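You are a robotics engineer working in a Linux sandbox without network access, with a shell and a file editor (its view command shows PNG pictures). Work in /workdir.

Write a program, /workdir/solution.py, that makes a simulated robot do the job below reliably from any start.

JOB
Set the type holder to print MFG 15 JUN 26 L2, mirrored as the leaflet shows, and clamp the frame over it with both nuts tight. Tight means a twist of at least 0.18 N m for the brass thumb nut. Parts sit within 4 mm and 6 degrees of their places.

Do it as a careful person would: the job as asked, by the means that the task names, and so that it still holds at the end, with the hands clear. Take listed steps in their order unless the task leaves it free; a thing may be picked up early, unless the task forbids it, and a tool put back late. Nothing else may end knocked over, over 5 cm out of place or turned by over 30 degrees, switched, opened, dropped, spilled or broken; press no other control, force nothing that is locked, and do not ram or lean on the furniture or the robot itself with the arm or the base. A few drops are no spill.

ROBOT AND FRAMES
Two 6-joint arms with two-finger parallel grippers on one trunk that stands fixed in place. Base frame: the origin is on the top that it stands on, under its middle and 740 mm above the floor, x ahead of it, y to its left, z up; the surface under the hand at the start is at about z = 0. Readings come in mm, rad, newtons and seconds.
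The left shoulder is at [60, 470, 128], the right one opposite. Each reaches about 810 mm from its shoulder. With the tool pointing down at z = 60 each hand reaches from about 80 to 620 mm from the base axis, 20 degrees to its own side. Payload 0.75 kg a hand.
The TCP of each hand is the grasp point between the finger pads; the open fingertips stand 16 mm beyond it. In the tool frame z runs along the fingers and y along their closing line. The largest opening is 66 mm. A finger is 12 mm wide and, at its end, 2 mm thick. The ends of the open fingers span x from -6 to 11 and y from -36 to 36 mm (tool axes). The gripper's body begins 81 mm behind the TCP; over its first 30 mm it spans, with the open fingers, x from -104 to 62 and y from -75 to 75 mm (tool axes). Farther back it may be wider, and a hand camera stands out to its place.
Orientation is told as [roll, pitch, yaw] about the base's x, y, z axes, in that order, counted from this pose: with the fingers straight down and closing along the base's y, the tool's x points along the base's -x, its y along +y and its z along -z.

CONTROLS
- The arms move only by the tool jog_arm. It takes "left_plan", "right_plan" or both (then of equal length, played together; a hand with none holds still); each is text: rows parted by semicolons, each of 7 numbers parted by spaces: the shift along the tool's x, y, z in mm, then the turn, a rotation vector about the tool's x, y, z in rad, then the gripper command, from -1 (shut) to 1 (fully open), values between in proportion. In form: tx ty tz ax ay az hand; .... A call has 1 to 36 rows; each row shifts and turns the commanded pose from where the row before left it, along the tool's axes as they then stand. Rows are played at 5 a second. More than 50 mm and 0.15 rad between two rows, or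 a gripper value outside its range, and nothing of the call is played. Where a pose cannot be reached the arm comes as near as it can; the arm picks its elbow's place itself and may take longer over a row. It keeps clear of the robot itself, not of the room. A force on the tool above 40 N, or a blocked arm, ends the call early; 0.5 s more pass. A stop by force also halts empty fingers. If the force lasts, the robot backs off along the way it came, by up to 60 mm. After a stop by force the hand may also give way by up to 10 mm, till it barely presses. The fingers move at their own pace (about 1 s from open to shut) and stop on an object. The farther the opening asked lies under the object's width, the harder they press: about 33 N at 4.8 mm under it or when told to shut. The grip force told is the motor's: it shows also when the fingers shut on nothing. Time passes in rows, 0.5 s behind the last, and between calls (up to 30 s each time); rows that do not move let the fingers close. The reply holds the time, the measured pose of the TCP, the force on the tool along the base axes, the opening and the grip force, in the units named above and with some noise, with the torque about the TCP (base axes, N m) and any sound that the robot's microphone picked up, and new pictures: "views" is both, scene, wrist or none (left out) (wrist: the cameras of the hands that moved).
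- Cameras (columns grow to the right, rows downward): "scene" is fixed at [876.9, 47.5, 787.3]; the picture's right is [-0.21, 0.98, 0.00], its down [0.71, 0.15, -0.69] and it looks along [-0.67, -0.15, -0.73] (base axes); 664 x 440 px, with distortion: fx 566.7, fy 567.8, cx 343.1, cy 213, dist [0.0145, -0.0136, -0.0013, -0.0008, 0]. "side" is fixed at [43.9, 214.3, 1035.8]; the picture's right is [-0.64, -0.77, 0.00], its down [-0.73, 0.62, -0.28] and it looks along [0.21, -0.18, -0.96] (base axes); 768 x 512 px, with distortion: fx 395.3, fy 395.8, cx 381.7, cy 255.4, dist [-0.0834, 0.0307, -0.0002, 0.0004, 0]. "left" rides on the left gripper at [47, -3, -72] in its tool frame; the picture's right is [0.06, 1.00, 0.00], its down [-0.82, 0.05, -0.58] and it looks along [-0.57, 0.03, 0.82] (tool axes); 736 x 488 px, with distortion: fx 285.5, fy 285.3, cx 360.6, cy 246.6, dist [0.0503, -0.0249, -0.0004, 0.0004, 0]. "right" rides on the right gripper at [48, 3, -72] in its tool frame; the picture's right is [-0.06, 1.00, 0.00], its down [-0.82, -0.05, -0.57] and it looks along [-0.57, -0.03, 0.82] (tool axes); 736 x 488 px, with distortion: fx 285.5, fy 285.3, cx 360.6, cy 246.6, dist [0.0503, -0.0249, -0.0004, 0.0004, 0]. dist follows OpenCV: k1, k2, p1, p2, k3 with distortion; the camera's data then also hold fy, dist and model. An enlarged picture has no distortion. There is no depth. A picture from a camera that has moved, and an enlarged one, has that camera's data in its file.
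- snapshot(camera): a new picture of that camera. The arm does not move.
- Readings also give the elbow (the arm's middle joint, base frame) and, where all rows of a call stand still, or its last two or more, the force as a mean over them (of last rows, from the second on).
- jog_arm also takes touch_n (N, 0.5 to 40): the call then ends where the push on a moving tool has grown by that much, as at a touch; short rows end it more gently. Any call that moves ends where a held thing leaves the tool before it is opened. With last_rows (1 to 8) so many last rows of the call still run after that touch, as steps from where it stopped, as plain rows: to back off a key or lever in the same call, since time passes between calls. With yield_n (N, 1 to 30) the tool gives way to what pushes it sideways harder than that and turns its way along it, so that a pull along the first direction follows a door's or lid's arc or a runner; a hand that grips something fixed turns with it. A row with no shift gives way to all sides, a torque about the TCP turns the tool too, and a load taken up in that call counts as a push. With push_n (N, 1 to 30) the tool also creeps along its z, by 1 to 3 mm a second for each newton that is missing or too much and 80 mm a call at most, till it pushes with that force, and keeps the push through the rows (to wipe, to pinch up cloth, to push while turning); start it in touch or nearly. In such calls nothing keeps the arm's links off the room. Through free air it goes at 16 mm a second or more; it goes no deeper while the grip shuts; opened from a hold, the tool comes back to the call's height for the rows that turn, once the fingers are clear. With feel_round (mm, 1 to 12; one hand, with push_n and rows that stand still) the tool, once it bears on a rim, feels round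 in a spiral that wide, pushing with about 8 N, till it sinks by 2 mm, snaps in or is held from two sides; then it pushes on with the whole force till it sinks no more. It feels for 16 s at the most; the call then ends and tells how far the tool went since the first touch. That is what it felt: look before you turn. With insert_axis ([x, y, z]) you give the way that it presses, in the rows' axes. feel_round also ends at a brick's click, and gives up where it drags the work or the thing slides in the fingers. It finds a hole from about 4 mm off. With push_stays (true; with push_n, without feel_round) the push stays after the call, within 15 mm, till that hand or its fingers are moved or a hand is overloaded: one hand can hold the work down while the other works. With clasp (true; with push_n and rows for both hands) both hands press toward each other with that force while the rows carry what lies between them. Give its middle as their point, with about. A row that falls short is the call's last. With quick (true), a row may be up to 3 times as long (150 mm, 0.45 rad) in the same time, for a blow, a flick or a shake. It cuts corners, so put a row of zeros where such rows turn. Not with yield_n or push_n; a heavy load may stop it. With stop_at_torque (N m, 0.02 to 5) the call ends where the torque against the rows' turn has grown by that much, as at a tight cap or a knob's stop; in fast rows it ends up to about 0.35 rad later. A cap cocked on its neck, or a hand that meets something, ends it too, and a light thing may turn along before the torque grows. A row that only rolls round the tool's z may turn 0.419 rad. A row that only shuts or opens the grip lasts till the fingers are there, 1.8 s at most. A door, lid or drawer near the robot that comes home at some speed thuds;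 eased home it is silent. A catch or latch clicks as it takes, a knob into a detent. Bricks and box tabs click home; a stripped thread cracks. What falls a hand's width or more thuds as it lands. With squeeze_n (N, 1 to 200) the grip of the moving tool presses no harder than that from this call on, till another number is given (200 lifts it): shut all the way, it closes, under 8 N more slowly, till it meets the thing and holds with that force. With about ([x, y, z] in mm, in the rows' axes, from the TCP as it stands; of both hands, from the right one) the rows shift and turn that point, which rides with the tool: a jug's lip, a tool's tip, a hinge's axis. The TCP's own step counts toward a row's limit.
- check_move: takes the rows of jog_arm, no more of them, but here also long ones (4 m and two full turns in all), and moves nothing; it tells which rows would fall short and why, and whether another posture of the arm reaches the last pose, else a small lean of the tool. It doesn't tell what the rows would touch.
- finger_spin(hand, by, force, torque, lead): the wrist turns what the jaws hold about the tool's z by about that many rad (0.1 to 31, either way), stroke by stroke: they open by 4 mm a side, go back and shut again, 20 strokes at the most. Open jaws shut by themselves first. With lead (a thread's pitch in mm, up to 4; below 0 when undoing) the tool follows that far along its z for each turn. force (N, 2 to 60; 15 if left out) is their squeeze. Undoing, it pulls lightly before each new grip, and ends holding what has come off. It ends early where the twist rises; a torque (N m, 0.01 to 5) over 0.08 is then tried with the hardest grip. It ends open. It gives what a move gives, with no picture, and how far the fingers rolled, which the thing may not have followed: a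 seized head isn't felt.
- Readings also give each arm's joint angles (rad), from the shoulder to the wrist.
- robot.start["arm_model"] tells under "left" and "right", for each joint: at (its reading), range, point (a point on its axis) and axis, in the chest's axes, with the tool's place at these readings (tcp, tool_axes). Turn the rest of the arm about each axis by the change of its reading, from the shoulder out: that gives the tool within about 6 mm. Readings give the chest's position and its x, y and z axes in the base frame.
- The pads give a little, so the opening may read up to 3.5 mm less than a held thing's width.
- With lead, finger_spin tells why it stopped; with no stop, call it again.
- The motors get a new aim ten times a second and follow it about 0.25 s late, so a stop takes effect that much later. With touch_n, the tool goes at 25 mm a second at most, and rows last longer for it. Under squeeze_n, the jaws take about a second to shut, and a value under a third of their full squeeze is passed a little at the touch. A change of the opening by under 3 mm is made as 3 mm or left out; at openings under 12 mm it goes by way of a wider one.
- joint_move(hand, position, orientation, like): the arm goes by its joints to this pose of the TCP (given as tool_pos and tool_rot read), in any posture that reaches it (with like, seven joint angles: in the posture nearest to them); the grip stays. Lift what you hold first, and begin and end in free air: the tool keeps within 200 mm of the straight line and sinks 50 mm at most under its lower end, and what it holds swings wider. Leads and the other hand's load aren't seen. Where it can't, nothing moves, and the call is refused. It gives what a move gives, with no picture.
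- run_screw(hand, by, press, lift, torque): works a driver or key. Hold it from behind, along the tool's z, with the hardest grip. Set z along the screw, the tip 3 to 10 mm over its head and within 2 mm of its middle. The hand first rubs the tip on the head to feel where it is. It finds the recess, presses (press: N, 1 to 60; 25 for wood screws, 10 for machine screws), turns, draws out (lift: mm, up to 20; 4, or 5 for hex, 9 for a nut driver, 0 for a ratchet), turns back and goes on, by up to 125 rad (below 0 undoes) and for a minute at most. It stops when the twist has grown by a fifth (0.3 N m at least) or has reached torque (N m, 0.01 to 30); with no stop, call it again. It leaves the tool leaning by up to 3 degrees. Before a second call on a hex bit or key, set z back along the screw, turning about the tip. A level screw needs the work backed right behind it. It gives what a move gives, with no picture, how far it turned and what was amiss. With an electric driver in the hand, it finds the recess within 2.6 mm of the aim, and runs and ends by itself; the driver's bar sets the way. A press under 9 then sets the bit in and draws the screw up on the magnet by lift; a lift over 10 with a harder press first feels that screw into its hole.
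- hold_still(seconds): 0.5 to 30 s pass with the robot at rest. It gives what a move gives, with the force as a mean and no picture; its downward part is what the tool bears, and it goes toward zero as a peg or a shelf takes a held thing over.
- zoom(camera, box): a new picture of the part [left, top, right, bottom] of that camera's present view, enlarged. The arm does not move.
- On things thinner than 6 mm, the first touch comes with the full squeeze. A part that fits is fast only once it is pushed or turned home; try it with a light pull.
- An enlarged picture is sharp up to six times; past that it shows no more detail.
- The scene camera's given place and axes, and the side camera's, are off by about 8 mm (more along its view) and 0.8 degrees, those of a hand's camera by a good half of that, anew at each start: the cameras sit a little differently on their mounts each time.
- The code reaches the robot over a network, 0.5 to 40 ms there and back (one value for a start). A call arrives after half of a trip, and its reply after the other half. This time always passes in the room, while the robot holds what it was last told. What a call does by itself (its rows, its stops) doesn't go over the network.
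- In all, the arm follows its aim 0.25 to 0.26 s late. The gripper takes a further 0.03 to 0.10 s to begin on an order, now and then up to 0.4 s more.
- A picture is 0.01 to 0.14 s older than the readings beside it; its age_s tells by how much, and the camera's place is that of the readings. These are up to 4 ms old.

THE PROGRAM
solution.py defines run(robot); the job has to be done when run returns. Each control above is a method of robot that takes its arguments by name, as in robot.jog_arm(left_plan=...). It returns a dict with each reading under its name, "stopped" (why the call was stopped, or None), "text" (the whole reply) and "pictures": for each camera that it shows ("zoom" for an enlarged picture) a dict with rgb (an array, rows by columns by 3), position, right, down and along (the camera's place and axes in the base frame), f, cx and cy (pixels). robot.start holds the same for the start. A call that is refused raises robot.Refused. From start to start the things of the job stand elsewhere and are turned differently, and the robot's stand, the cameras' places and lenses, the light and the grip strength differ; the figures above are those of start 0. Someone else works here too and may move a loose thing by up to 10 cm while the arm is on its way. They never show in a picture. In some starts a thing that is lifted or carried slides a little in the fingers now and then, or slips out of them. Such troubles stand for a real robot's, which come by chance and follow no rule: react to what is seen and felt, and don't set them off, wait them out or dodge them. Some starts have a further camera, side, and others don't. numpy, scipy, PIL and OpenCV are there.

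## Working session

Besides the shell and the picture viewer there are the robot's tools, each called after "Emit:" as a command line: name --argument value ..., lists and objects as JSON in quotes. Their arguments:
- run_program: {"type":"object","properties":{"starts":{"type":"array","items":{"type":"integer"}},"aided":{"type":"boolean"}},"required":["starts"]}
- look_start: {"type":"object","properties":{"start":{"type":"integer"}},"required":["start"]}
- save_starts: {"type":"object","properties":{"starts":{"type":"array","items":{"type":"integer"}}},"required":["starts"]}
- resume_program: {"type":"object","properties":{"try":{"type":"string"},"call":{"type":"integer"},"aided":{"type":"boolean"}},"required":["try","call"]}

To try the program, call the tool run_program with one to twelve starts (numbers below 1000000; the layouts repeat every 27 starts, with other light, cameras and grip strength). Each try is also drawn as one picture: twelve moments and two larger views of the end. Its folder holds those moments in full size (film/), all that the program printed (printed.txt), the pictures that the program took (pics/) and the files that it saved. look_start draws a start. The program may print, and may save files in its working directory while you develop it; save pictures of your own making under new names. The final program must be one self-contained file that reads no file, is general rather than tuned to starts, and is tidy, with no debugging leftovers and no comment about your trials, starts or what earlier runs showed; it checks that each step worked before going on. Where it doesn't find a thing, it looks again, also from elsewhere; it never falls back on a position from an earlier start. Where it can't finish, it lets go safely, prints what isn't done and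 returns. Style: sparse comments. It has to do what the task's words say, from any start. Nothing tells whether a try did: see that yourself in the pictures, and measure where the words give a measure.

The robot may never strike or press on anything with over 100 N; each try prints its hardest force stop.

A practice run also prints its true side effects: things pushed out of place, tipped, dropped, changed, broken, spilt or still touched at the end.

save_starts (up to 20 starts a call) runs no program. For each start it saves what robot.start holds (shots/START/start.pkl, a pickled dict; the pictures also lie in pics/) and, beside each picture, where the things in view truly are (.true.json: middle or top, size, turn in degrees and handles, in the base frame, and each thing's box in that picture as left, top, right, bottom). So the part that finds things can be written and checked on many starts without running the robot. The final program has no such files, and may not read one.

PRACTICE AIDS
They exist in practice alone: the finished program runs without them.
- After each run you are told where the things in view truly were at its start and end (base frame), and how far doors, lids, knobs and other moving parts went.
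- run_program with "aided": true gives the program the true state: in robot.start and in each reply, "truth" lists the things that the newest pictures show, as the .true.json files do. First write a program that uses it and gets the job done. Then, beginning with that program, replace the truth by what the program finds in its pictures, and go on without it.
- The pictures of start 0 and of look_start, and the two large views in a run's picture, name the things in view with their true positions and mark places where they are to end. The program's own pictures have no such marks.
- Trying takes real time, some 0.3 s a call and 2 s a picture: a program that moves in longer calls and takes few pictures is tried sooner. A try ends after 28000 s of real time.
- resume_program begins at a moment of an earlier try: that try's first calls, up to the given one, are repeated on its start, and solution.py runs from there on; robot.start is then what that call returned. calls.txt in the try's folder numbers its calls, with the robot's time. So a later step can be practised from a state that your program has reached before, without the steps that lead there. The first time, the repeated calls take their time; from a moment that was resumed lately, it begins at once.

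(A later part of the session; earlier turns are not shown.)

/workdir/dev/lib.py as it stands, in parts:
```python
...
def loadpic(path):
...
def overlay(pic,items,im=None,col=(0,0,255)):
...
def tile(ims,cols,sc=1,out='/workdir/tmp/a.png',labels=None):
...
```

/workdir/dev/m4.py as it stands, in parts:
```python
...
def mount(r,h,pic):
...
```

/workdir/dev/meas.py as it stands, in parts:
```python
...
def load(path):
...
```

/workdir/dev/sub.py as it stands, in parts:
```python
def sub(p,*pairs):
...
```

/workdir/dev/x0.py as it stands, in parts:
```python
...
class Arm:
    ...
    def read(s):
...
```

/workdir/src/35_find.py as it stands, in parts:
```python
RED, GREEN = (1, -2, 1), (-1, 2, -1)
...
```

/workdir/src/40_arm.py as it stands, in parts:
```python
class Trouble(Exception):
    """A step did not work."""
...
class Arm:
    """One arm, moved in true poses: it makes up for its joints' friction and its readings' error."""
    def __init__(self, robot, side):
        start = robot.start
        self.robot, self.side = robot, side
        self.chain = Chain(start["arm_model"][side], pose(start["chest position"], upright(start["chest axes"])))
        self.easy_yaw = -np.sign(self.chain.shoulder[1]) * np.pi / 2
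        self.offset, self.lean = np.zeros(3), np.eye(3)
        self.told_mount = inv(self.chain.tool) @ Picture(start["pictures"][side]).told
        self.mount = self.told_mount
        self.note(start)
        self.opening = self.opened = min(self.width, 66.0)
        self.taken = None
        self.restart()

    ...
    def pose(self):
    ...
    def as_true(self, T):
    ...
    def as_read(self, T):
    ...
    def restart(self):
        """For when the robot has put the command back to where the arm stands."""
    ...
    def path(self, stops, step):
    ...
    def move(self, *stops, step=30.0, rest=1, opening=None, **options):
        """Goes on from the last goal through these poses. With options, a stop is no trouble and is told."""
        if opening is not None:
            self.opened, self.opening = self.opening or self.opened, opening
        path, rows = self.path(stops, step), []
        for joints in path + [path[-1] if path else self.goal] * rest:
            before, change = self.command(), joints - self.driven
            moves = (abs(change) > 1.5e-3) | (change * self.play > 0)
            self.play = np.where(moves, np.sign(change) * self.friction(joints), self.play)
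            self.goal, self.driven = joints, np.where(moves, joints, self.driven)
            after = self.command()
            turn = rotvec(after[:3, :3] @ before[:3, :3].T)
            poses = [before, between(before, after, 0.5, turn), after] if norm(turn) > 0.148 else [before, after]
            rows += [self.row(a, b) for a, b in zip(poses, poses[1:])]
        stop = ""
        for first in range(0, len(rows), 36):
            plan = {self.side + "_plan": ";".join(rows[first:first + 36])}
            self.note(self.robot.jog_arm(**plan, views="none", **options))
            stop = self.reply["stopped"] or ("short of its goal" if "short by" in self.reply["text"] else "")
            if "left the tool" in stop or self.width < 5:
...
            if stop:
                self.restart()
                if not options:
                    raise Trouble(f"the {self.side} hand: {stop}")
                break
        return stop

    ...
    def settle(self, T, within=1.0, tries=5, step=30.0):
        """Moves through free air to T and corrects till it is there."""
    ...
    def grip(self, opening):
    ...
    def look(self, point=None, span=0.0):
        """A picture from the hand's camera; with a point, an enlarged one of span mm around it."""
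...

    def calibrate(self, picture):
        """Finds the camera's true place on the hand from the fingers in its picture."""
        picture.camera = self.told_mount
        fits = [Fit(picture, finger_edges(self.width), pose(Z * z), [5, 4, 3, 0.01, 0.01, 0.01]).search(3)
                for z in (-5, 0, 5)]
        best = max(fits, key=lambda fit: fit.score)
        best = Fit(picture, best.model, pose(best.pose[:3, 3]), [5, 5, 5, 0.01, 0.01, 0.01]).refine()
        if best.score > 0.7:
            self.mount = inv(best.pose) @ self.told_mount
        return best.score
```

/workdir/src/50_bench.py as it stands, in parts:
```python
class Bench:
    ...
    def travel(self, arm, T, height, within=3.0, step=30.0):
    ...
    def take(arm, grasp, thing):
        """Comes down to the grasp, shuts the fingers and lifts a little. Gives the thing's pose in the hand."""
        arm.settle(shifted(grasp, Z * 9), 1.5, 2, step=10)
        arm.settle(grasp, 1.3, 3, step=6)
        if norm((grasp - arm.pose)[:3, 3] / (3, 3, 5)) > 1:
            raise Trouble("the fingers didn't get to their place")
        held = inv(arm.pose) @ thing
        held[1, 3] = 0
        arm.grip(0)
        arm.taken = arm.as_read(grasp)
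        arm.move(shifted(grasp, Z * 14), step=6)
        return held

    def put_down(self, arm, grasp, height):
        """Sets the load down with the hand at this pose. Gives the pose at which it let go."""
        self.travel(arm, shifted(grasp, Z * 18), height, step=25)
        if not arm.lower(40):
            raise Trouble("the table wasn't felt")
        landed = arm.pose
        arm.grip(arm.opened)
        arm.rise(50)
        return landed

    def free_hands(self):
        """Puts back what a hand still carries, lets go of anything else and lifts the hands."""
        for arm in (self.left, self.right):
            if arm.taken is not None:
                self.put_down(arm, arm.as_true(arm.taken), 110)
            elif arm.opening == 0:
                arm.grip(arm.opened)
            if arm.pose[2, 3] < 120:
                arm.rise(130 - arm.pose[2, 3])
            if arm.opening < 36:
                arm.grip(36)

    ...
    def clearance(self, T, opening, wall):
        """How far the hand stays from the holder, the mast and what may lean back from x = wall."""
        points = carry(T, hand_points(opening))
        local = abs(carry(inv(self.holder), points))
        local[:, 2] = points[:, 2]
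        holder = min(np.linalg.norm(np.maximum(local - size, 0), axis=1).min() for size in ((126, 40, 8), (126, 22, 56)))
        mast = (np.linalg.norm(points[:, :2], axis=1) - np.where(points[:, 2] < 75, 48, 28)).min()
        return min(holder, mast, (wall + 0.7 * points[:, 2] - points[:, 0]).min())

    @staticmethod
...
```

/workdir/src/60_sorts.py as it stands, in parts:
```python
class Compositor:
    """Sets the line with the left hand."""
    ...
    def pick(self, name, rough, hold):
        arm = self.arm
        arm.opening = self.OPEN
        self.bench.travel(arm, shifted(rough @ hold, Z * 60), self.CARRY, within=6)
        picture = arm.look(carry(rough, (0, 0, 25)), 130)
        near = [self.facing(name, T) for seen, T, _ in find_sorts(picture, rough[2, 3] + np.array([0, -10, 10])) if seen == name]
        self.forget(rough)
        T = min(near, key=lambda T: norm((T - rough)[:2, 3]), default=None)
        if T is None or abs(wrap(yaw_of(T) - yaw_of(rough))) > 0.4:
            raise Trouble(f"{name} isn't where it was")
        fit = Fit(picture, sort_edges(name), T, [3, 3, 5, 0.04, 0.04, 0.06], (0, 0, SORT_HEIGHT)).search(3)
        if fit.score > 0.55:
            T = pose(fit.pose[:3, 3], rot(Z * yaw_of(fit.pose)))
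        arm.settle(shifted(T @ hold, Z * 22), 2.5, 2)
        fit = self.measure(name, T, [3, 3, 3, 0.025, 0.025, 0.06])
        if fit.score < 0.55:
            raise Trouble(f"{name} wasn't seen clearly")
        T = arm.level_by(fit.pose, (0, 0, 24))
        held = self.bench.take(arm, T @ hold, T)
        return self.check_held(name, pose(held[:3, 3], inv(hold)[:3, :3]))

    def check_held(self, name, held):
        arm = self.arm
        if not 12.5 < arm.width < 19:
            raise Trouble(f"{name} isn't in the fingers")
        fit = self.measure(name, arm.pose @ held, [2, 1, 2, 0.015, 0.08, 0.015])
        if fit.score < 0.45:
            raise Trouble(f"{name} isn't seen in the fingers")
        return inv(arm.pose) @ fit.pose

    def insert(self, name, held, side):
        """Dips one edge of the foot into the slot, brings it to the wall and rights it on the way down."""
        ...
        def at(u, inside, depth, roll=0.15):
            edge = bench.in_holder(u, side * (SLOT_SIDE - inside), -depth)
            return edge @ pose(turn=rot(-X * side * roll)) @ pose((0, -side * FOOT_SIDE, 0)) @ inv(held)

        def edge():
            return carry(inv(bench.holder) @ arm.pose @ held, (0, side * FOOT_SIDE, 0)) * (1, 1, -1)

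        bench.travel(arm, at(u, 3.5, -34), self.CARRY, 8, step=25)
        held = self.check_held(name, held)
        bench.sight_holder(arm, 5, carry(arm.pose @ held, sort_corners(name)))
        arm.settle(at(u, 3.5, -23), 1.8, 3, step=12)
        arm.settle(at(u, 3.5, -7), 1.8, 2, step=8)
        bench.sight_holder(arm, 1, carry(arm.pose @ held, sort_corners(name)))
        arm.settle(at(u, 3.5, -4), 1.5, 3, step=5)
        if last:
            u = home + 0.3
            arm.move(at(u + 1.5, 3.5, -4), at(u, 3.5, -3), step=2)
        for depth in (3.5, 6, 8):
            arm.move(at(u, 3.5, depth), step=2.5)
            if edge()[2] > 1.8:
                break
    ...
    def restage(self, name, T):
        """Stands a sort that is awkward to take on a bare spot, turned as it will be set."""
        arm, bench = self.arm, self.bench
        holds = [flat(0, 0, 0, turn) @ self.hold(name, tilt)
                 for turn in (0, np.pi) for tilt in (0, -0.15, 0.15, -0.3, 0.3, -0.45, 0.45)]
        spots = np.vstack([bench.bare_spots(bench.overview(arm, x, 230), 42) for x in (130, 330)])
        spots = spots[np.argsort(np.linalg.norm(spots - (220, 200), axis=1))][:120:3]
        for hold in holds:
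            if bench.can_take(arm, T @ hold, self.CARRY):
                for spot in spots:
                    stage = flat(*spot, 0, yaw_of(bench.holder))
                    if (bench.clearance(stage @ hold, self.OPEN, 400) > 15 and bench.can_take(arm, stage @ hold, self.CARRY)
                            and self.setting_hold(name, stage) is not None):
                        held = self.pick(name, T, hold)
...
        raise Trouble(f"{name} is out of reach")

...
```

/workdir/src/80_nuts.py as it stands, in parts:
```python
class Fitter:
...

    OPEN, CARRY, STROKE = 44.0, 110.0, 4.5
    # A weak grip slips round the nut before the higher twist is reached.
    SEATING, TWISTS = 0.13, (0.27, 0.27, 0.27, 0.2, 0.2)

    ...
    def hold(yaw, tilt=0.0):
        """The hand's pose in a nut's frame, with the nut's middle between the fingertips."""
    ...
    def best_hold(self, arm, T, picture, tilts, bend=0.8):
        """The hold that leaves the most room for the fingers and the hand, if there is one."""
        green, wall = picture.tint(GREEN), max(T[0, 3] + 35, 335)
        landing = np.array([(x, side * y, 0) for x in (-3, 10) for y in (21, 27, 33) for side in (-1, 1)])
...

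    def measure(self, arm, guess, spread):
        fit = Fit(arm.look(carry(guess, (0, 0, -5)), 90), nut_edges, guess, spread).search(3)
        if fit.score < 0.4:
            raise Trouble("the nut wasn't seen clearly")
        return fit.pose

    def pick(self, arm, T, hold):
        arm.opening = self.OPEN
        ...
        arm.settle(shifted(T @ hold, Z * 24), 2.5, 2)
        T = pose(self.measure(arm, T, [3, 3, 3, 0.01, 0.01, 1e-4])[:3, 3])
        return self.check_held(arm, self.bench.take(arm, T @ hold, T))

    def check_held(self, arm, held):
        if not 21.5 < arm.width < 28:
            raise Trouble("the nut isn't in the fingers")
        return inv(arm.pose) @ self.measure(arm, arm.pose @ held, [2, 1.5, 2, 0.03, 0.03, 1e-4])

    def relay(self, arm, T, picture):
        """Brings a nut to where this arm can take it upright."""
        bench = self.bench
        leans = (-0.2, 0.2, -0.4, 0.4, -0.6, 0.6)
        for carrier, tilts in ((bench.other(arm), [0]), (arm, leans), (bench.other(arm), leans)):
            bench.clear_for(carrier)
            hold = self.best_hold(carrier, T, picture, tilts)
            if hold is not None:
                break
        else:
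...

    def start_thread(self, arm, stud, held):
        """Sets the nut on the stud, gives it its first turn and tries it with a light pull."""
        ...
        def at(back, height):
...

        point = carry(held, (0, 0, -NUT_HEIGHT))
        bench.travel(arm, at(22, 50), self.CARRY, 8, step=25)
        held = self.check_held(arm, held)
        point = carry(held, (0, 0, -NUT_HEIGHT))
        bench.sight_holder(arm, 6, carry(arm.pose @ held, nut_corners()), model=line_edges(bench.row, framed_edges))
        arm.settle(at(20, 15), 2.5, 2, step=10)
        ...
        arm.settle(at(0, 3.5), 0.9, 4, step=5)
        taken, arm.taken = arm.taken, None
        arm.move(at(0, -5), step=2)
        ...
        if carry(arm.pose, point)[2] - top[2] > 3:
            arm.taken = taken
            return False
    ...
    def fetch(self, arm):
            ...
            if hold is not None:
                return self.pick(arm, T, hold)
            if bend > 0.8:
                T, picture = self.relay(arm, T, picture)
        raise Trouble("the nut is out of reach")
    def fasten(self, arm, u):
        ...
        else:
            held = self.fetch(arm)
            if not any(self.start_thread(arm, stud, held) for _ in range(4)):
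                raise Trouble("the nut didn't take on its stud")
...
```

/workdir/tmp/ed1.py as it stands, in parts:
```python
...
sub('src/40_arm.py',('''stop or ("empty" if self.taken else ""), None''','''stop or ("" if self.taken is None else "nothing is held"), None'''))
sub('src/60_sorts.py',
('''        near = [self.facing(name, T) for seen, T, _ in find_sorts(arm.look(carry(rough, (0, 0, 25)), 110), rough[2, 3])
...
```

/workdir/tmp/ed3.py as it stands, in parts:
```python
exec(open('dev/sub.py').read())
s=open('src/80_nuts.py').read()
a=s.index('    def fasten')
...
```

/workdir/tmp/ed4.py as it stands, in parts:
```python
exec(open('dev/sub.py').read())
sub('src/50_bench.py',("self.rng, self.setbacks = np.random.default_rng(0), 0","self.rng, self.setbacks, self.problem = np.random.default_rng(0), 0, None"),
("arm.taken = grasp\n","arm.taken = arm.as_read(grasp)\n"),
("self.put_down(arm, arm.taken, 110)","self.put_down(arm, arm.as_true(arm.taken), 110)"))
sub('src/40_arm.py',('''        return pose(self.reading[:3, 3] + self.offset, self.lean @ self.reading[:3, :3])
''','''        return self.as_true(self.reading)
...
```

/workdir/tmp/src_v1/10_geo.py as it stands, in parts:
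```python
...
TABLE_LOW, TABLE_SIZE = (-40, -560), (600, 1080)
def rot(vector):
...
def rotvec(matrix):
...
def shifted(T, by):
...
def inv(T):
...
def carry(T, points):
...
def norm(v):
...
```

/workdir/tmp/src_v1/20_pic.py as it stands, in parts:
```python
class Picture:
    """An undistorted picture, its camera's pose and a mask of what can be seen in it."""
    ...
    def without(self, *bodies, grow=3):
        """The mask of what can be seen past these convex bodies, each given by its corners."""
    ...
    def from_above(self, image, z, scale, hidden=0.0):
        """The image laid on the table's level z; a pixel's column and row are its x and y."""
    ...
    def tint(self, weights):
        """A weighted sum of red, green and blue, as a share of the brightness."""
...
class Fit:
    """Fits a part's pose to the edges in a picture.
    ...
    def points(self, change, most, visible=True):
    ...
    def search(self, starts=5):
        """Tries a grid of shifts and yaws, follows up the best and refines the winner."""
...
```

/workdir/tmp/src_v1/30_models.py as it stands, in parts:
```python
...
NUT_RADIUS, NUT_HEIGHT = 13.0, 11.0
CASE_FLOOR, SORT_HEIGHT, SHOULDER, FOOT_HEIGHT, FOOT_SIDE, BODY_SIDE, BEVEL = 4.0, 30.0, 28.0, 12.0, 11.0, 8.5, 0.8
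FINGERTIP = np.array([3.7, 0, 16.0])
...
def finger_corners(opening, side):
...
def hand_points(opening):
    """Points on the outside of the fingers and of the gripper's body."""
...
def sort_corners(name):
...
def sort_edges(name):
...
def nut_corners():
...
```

```bash
cd /workdir && sed -n '50,110p' runs/030_start0/calls.txt | grep -n "zoom" | cut -c1-90; cat > tmp/q2.py <<'E'
exec(open('dev/lib.py').read())
import os
run='runs/030_start0';H=pickle.load(open(run+'/state1.pkl','rb'));mount=H[2][0][2]
st=pickle.load(open('shots/0/start.pkl','rb'))
class R: start=st
a=Arm(R,'left');a.mount=mount
zs=sorted(glob.glob(run+'/pics/*_zoom.png'))
ims=[]
for f in zs:
    n=int(os.path.basename(f)[:3])
    if not 55<n<105: continue
    p=Picture(loadpic(f));rd=p.told@inv(a.told_mount);p.camera=mount@inv(a.told_mount)@inv(rd)@p.told if 0 else mount
    p.free=p.without(*(finger_corners(15.8,s) for s in(-1,1)),grow=int(p.K[0,0]/90))
    if rd[2,3]>112 or rd[1,3]>0: continue
    R0=inv(Compositor.hold('1',0.2));held=pose((9.2,0.3,32.5),R0[:3,:3])
    print(n,rd[:3,3])
    fits=[]
    for s in(0,3,6,9):
        fit=Fit(p,sort_edges('1'),shifted(held,Z*s),[2.5,0.5,1.5,0.01,0.08,0.01],(0,0,24)).search(3);fits.append(fit)
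        print('  ',s,round(fit.score,2),fit.count,fit.pose[:3,3],np.degrees(fit.change[3:]))
    b=max(fits,key=lambda f:f.score);ims.append(overlay(p,[(b.model,b.pose)]))
tile(ims[:3],3,0.7)
E
python3 tmp/q2.py
```

```text
1:50 56.2 s zoom
4:53 60.0 s zoom
7:56 62.4 s zoom
13:62 68.4 s zoom
15:64 72.5 s zoom
29:78 91.0 s zoom
45:94 110.9 s zoom
58 [ 285.08 -104.56   94.47]
   0 0.31 32 [ 8.13  0.37 32.55] [ 0.04 -0.83 -0.04]
   3 0.33 35 [ 7.27  0.7  35.1 ] [ 0.18 -1.24 -0.05]
   6 0.3 31 [ 6.05  0.31 38.68] [ 0.06 -2.51 -0.11]
   9 0.29 29 [ 5.02  0.34 41.73] [ 0.03 -3.34 -0.04]
75 [286.01 -74.05  96.5 ]
   0 0.67 129 [11.52  0.58 34.9 ] [-0.15  1.1   0.02]
   3 0.66 127 [11.28  0.36 36.06] [-0.5   2.5  -0.23]
   6 0.66 122 [11.81  0.21 37.04] [-0.25 13.13 -0.1 ]
   9 0.68 131 [10.61  0.37 38.87] [-0.29  4.37 -0.07]
92 [280.66 -73.66 100.06]
   0 0.7 135 [11.38 -0.38 35.55] [-0.68  2.55  0.48]
   3 0.69 133 [11.35 -0.36 35.68] [-0.52  2.67  0.57]
   6 0.59 113 [11.07 -0.1  36.86] [-1.18  3.44  0.13]
   9 0.77 142 [11.96 -0.07 36.83] [-0.66 14.65  0.32]
```

```bash
cd /workdir && python3 - <<'E'
s=open('tmp/q2.py').read()
s=s.replace("if not 55<n<105: continue","if not 70<n<125: continue")
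s=s.replace("for s in(0,3,6,9):","for s in [(a,b) for a in(0,4) for b in(-.25,0,.25)]:").replace("shifted(held,Z*s),[2.5,0.5,1.5,0.01,0.08,0.01]","shifted(held,Z*s[0])@pose(Z*20,rot(Y*s[1]))@pose(-Z*20),[2.5,0.5,2,0.01,0.08,0.01]").replace("np.degrees(fit.change[3:]))","np.degrees(rotvec(inv(held)@fit.pose)))").replace("tile(ims[:3],3,0.7)","tile([ims[0][:420,200:560],p.rgb[:420,200:560,::-1],ims[-1][:420,200:560]],3,1.3)")
exec(s)
E
```

```text
75 [286.01 -74.05  96.5 ]
   (0, -0.25) 0.52 99 [11.07  0.65 34.32] [-0.35 -9.61 -0.08]
   (0, 0) 0.66 127 [11.5   0.58 34.97] [-0.11  1.15  0.04]
   (0, 0.25) 0.66 125 [14.62  0.91 27.75] [ 0.29 15.11  0.2 ]
   (4, -0.25) 0.6 114 [10.18  0.35 37.96] [-0.69 -6.63 -0.24]
   (4, 0) 0.61 117 [11.28  0.3  36.05] [-0.4   2.5  -0.18]
   (4, 0.25) 0.78 143 [11.78  0.34 37.71] [-0.17 14.98 -0.05]
92 [280.66 -73.66 100.06]
   (0, -0.25) 0.64 101 [ 3.58 -0.33 36.4 ] [ -0.44 -13.2    0.37]
   (0, 0) 0.69 134 [11.37 -0.38 35.6 ] [-0.7   2.58  0.47]
   (0, 0.25) 0.67 127 [12.14 -0.46 34.51] [-0.22  8.78  0.52]
   (4, -0.25) 0.61 96 [ 2.26  0.03 37.79] [ -0.51 -14.27   0.63]
   (4, 0) 0.68 132 [11.35 -0.37 35.71] [-0.56  2.7   0.56]
   (4, 0.25) 0.76 141 [11.97 -0.07 36.78] [-0.66 14.6   0.35]
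111 [290.32 -71.91 101.8 ]
   (0, -0.25) 0.53 100 [10.42  0.09 36.87] [-0.76 -7.02  0.21]
   (0, 0) 0.62 119 [11.37  0.16 35.58] [-0.85  2.58  0.15]
   (0, 0.25) 0.64 123 [13.39  0.27 31.82] [-0.63 14.71  0.15]
   (4, -0.25) 0.53 106 [10.34  0.12 37.21] [-0.4  -6.77  0.35]
   (4, 0) 0.62 120 [11.35  0.15 35.67] [-0.84  2.66  0.15]
   (4, 0.25) 0.73 135 [11.89 -0.01 37.17] [-0.77 15.05  0.11]
```

View /workdir/tmp/a.png

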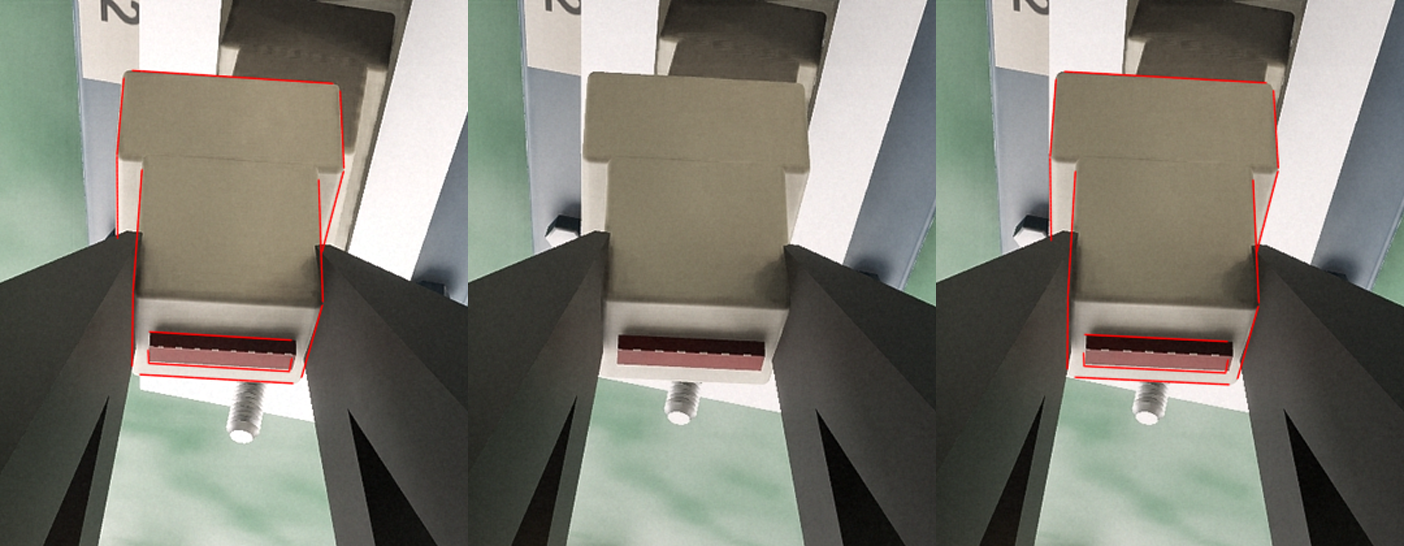

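```bash
cd /workdir && cat > tmp/ed5.py <<'E'
exec(open('dev/sub.py').read())
sub('src/40_arm.py',
("        self.taken = None\n        self.restart()","        self.held = self.origin = None\n        self.restart()"),
('''stop, self.taken = stop or ("" if self.taken is None else "nothing is held"), None''','''stop, self.origin = stop or ("" if self.origin is None else "nothing is held"), None'''),
("        self.taken = None\n        self.move(opening","        self.origin = None\n        self.move(opening"),
('''    def calibrate(self, picture):''','''    def measure_load(self, picture, model, spread, pivot=(0, 0, 0)):
        """Fits the held thing, which may have slid and swung between the fingers. Gives the fit's score."""
        def fit(slide, swing):
            guess = pose(FINGERTIP + slide * Z, rot(Y * swing)) @ pose(-FINGERTIP) @ self.held
            return Fit(picture, model, self.pose @ guess, spread, pivot).search(3)

        still = fit(0, 0)
        slid = max((fit(slide, swing) for slide in (1, 5) for swing in (-0.2, 0, 0.2)), key=lambda fit: fit.score)
        best = slid if slid.score > still.score + 0.05 else still
        if best.score > 0.4:
            self.held = inv(self.pose) @ best.pose
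        return best.score

    @property
    def load(self):
        return self.pose @ self.held

    def calibrate(self, picture):'''))
sub('src/50_bench.py',
('''        """Comes down to the grasp, shuts the fingers and lifts a little. Gives the thing's pose in the hand."""''',
 '''        """Comes down to the grasp, shuts the fingers on the thing and lifts it a little."""'''),
('''        held = inv(arm.pose) @ thing
        held[1, 3] = 0
        arm.grip(0)
        arm.taken = arm.as_read(grasp)
        arm.move(shifted(grasp, Z * 14), step=6)
        return held
''','''        arm.held = inv(arm.pose) @ thing
        arm.held[1, 3] = 0
        arm.grip(0)
        arm.origin = arm.as_read(thing)
        arm.move(shifted(grasp, Z * 14), step=6)
'''),
('''        """Sets the load down with the hand at this pose. Gives the pose at which it let go."""''',
 '''        """Sets the load down with the hand at this pose. Gives the pose in which it was left."""'''),
("        landed = arm.pose\n","        landed = arm.load\n"),
('''            if arm.taken is not None:
                self.put_down(arm, arm.as_true(arm.taken), 110)
''','''            if arm.origin is not None:
                self.put_down(arm, arm.as_true(arm.origin) @ inv(arm.held), 110)
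'''),
('''        """How far the hand stays from the holder, the mast and what may lean back from x = wall."""''',
 '''        """How far the hand stays from the holder and the mast, and its body from what leans back from x = wall."""'''),
('''        return min(holder, mast, (wall + 0.7 * points[:, 2] - points[:, 0]).min())
''','''        body = points[hand_points(opening)[:, 2] < -80]
        return min(holder, mast, (wall + 0.7 * body[:, 2] - body[:, 0]).min())

    @staticmethod
    def wall(picture, T):
        """The x from which on something tall, such as the leaflet, may stand near this place."""
        green, seen = picture.from_above(picture.tint(GREEN), 0, 0.25)
        light, _ = picture.from_above(picture.soft.min(2), 0, 0.25)
        pale = seen & (green < 0.05) & (light > np.median(light[green > 0.1]))
        cells = np.argwhere(cv2.morphologyEx(pale.astype(np.uint8), cv2.MORPH_OPEN, np.ones((7, 7))))[:, ::-1] * 4.0 + TABLE_LOW
        near = cells[(abs(cells[:, 1] - T[1, 3]) < 130) & (cells[:, 0] > 320), 0]
        return max(near.min(initial=min(T[0, 3] + 35, 400)), 330)
'''))
sub('src/60_sorts.py',
('''        held = self.bench.take(arm, T @ hold, T)
        return self.check_held(name, pose(held[:3, 3], inv(hold)[:3, :3]))

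    def check_held(self, name, held):
        arm = self.arm
        if not 12.5 < arm.width < 19:
            raise Trouble(f"{name} isn't in the fingers")
        fit = self.measure(name, arm.pose @ held, [2, 1, 2, 0.015, 0.08, 0.015])
        if fit.score < 0.45:
            raise Trouble(f"{name} isn't seen in the fingers")
        return inv(arm.pose) @ fit.pose

    def insert(self, name, held, side):''','''        self.bench.take(arm, T @ hold, T)
        arm.held[:3, :3] = hold[:3, :3].T
        self.check_held(name, hold)

    def check_held(self, name, hold):
        arm = self.arm
        if not 12.5 < arm.width < 19:
            raise Trouble(f"{name} isn't in the fingers")
        picture = arm.look(carry(arm.load, (0, 0, 19)), 64)
        if arm.measure_load(picture, sort_edges(name), [2, 1, 2, 0.015, 0.08, 0.015], (0, 0, 24)) < 0.45:
            raise Trouble(f"{name} isn't seen in the fingers")
        slide = carry(inv(arm.held), FINGERTIP) - carry(hold, FINGERTIP)
        if abs(slide).max() > 6 or norm(rotvec(arm.held @ hold)) > 0.16:
            raise Trouble(f"{name} has slid in the fingers")

    def insert(self, name, hold, side):'''),
("@ pose((0, -side * FOOT_SIDE, 0)) @ inv(held)","@ pose((0, -side * FOOT_SIDE, 0)) @ inv(arm.held)"),
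("carry(inv(bench.holder) @ arm.pose @ held, (0","carry(inv(bench.holder) @ arm.load, (0"),
("        held = self.check_held(name, held)\n","        self.check_held(name, hold)\n"),
("carry(arm.pose @ held, sort_corners(name))","carry(arm.load, sort_corners(name))"),
('''                        held = self.pick(name, T, hold)
                        return bench.put_down(arm, stage @ inv(held), self.CARRY) @ held
''','''                        self.pick(name, T, hold)
                        return bench.put_down(arm, stage @ inv(arm.held), self.CARRY)
'''),
('''        held = self.pick(name, T, hold)
        if not any(self.insert(name, held, side)''','''        self.pick(name, T, hold)
        if not any(self.insert(name, hold, side)'''),
('''        arm.settle(at(u, 3.5, -7), 1.8, 2, step=8)
''','''        arm.settle(at(u, 3.5, -7), 1.8, 2, step=8)
'''))
sub('src/80_nuts.py',
("green, wall = picture.tint(GREEN), max(T[0, 3] + 35, 335)","green, wall = picture.tint(GREEN), self.bench.wall(picture, T)"),
('''        return self.check_held(arm, self.bench.take(arm, T @ hold, T))

    def check_held(self, arm, held):
        if not 21.5 < arm.width < 28:
            raise Trouble("the nut isn't in the fingers")
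        return inv(arm.pose) @ self.measure(arm, arm.pose @ held, [2, 1.5, 2, 0.03, 0.03, 1e-4])
''','''        self.bench.take(arm, T @ hold, T)
        self.check_held(arm, hold)

    @staticmethod
    def check_held(arm, hold):
        if not 21.5 < arm.width < 28:
            raise Trouble("the nut isn't in the fingers")
        picture = arm.look(carry(arm.load, (0, 0, -5)), 90)
        if arm.measure_load(picture, nut_edges, [2, 1.5, 2, 0.03, 0.03, 1e-4]) < 0.4:
            raise Trouble("the nut isn't seen in the fingers")
        slide = carry(inv(arm.held), FINGERTIP) - carry(hold, FINGERTIP)
        if abs(slide).max() > 5.5 or norm(np.cross(arm.held[:3, 2], hold[2, :3])) > 0.12:
            raise Trouble("the nut has slid in the fingers")
'''),
('''    def measure(self, arm, guess, spread):
        fit = Fit(arm.look(carry(guess, (0, 0, -5)), 90), nut_edges, guess, spread).search(3)
        if fit.score < 0.4:
            raise Trouble("the nut wasn't seen clearly")
        return fit.pose

''',''),
('''        T = pose(self.measure(arm, T, [3, 3, 3, 0.01, 0.01, 1e-4])[:3, 3])
''','''        fit = Fit(arm.look(carry(T, (0, 0, -5)), 90), nut_edges, T, [3, 3, 3, 0.01, 0.01, 1e-4]).search(3)
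        if fit.score < 0.4:
            raise Trouble("the nut wasn't seen clearly")
        T = pose(fit.pose[:3, 3])
'''),
("def start_thread(self, arm, stud, held):","def start_thread(self, arm, stud, hold):"),
('''        point = carry(held, (0, 0, -NUT_HEIGHT))
        bench.travel(arm, at(22, 50), self.CARRY, 8, step=25)
        held = self.check_held(arm, held)
        point = carry(held, (0, 0, -NUT_HEIGHT))
''','''        point = carry(arm.held, (0, 0, -NUT_HEIGHT))
        bench.travel(arm, at(22, 50), self.CARRY, 8, step=25)
        self.check_held(arm, hold)
        point = carry(arm.held, (0, 0, -NUT_HEIGHT))
'''),
("carry(arm.pose @ held, nut_corners())","carry(arm.load, nut_corners())"),
("taken, arm.taken = arm.taken, None","origin, arm.origin = arm.origin, None"),
("arm.taken = taken","arm.origin = origin"),
('''                return self.pick(arm, T, hold)
''','''                self.pick(arm, T, hold)
                return hold
'''),
('''            held = self.fetch(arm)
            if not any(self.start_thread(arm, stud, held)''','''            hold = self.fetch(arm)
            if not any(self.start_thread(arm, stud, hold)'''),
("SEATING, TWISTS = 0.13, (0.27, 0.27, 0.27, 0.2, 0.2)","SEATING, TWISTS = 0.13, (0.27, 0.27, 0.27, 0.2, 0.2, 0.14, 0.14)"))
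E
python3 tmp/ed5.py; python3 tmp/cat.py tmp/a.png 2 1 runs/030_start4/ov/{113,114}.jpg; python3 - <<'E'
exec(open('dev/lib.py').read())
import os
ims=[]
for run,idx in(('030_start10',None),):
    fs=sorted(glob.glob(f'runs/{run}/pics/*_zoom.png'))
    print([os.path.basename(f)[:3] for f in fs if 270<int(os.path.basename(f)[:3])<330])
E
```

```text
['273', '274', '275', '279', '281', '287', '289', '304', '321']
```

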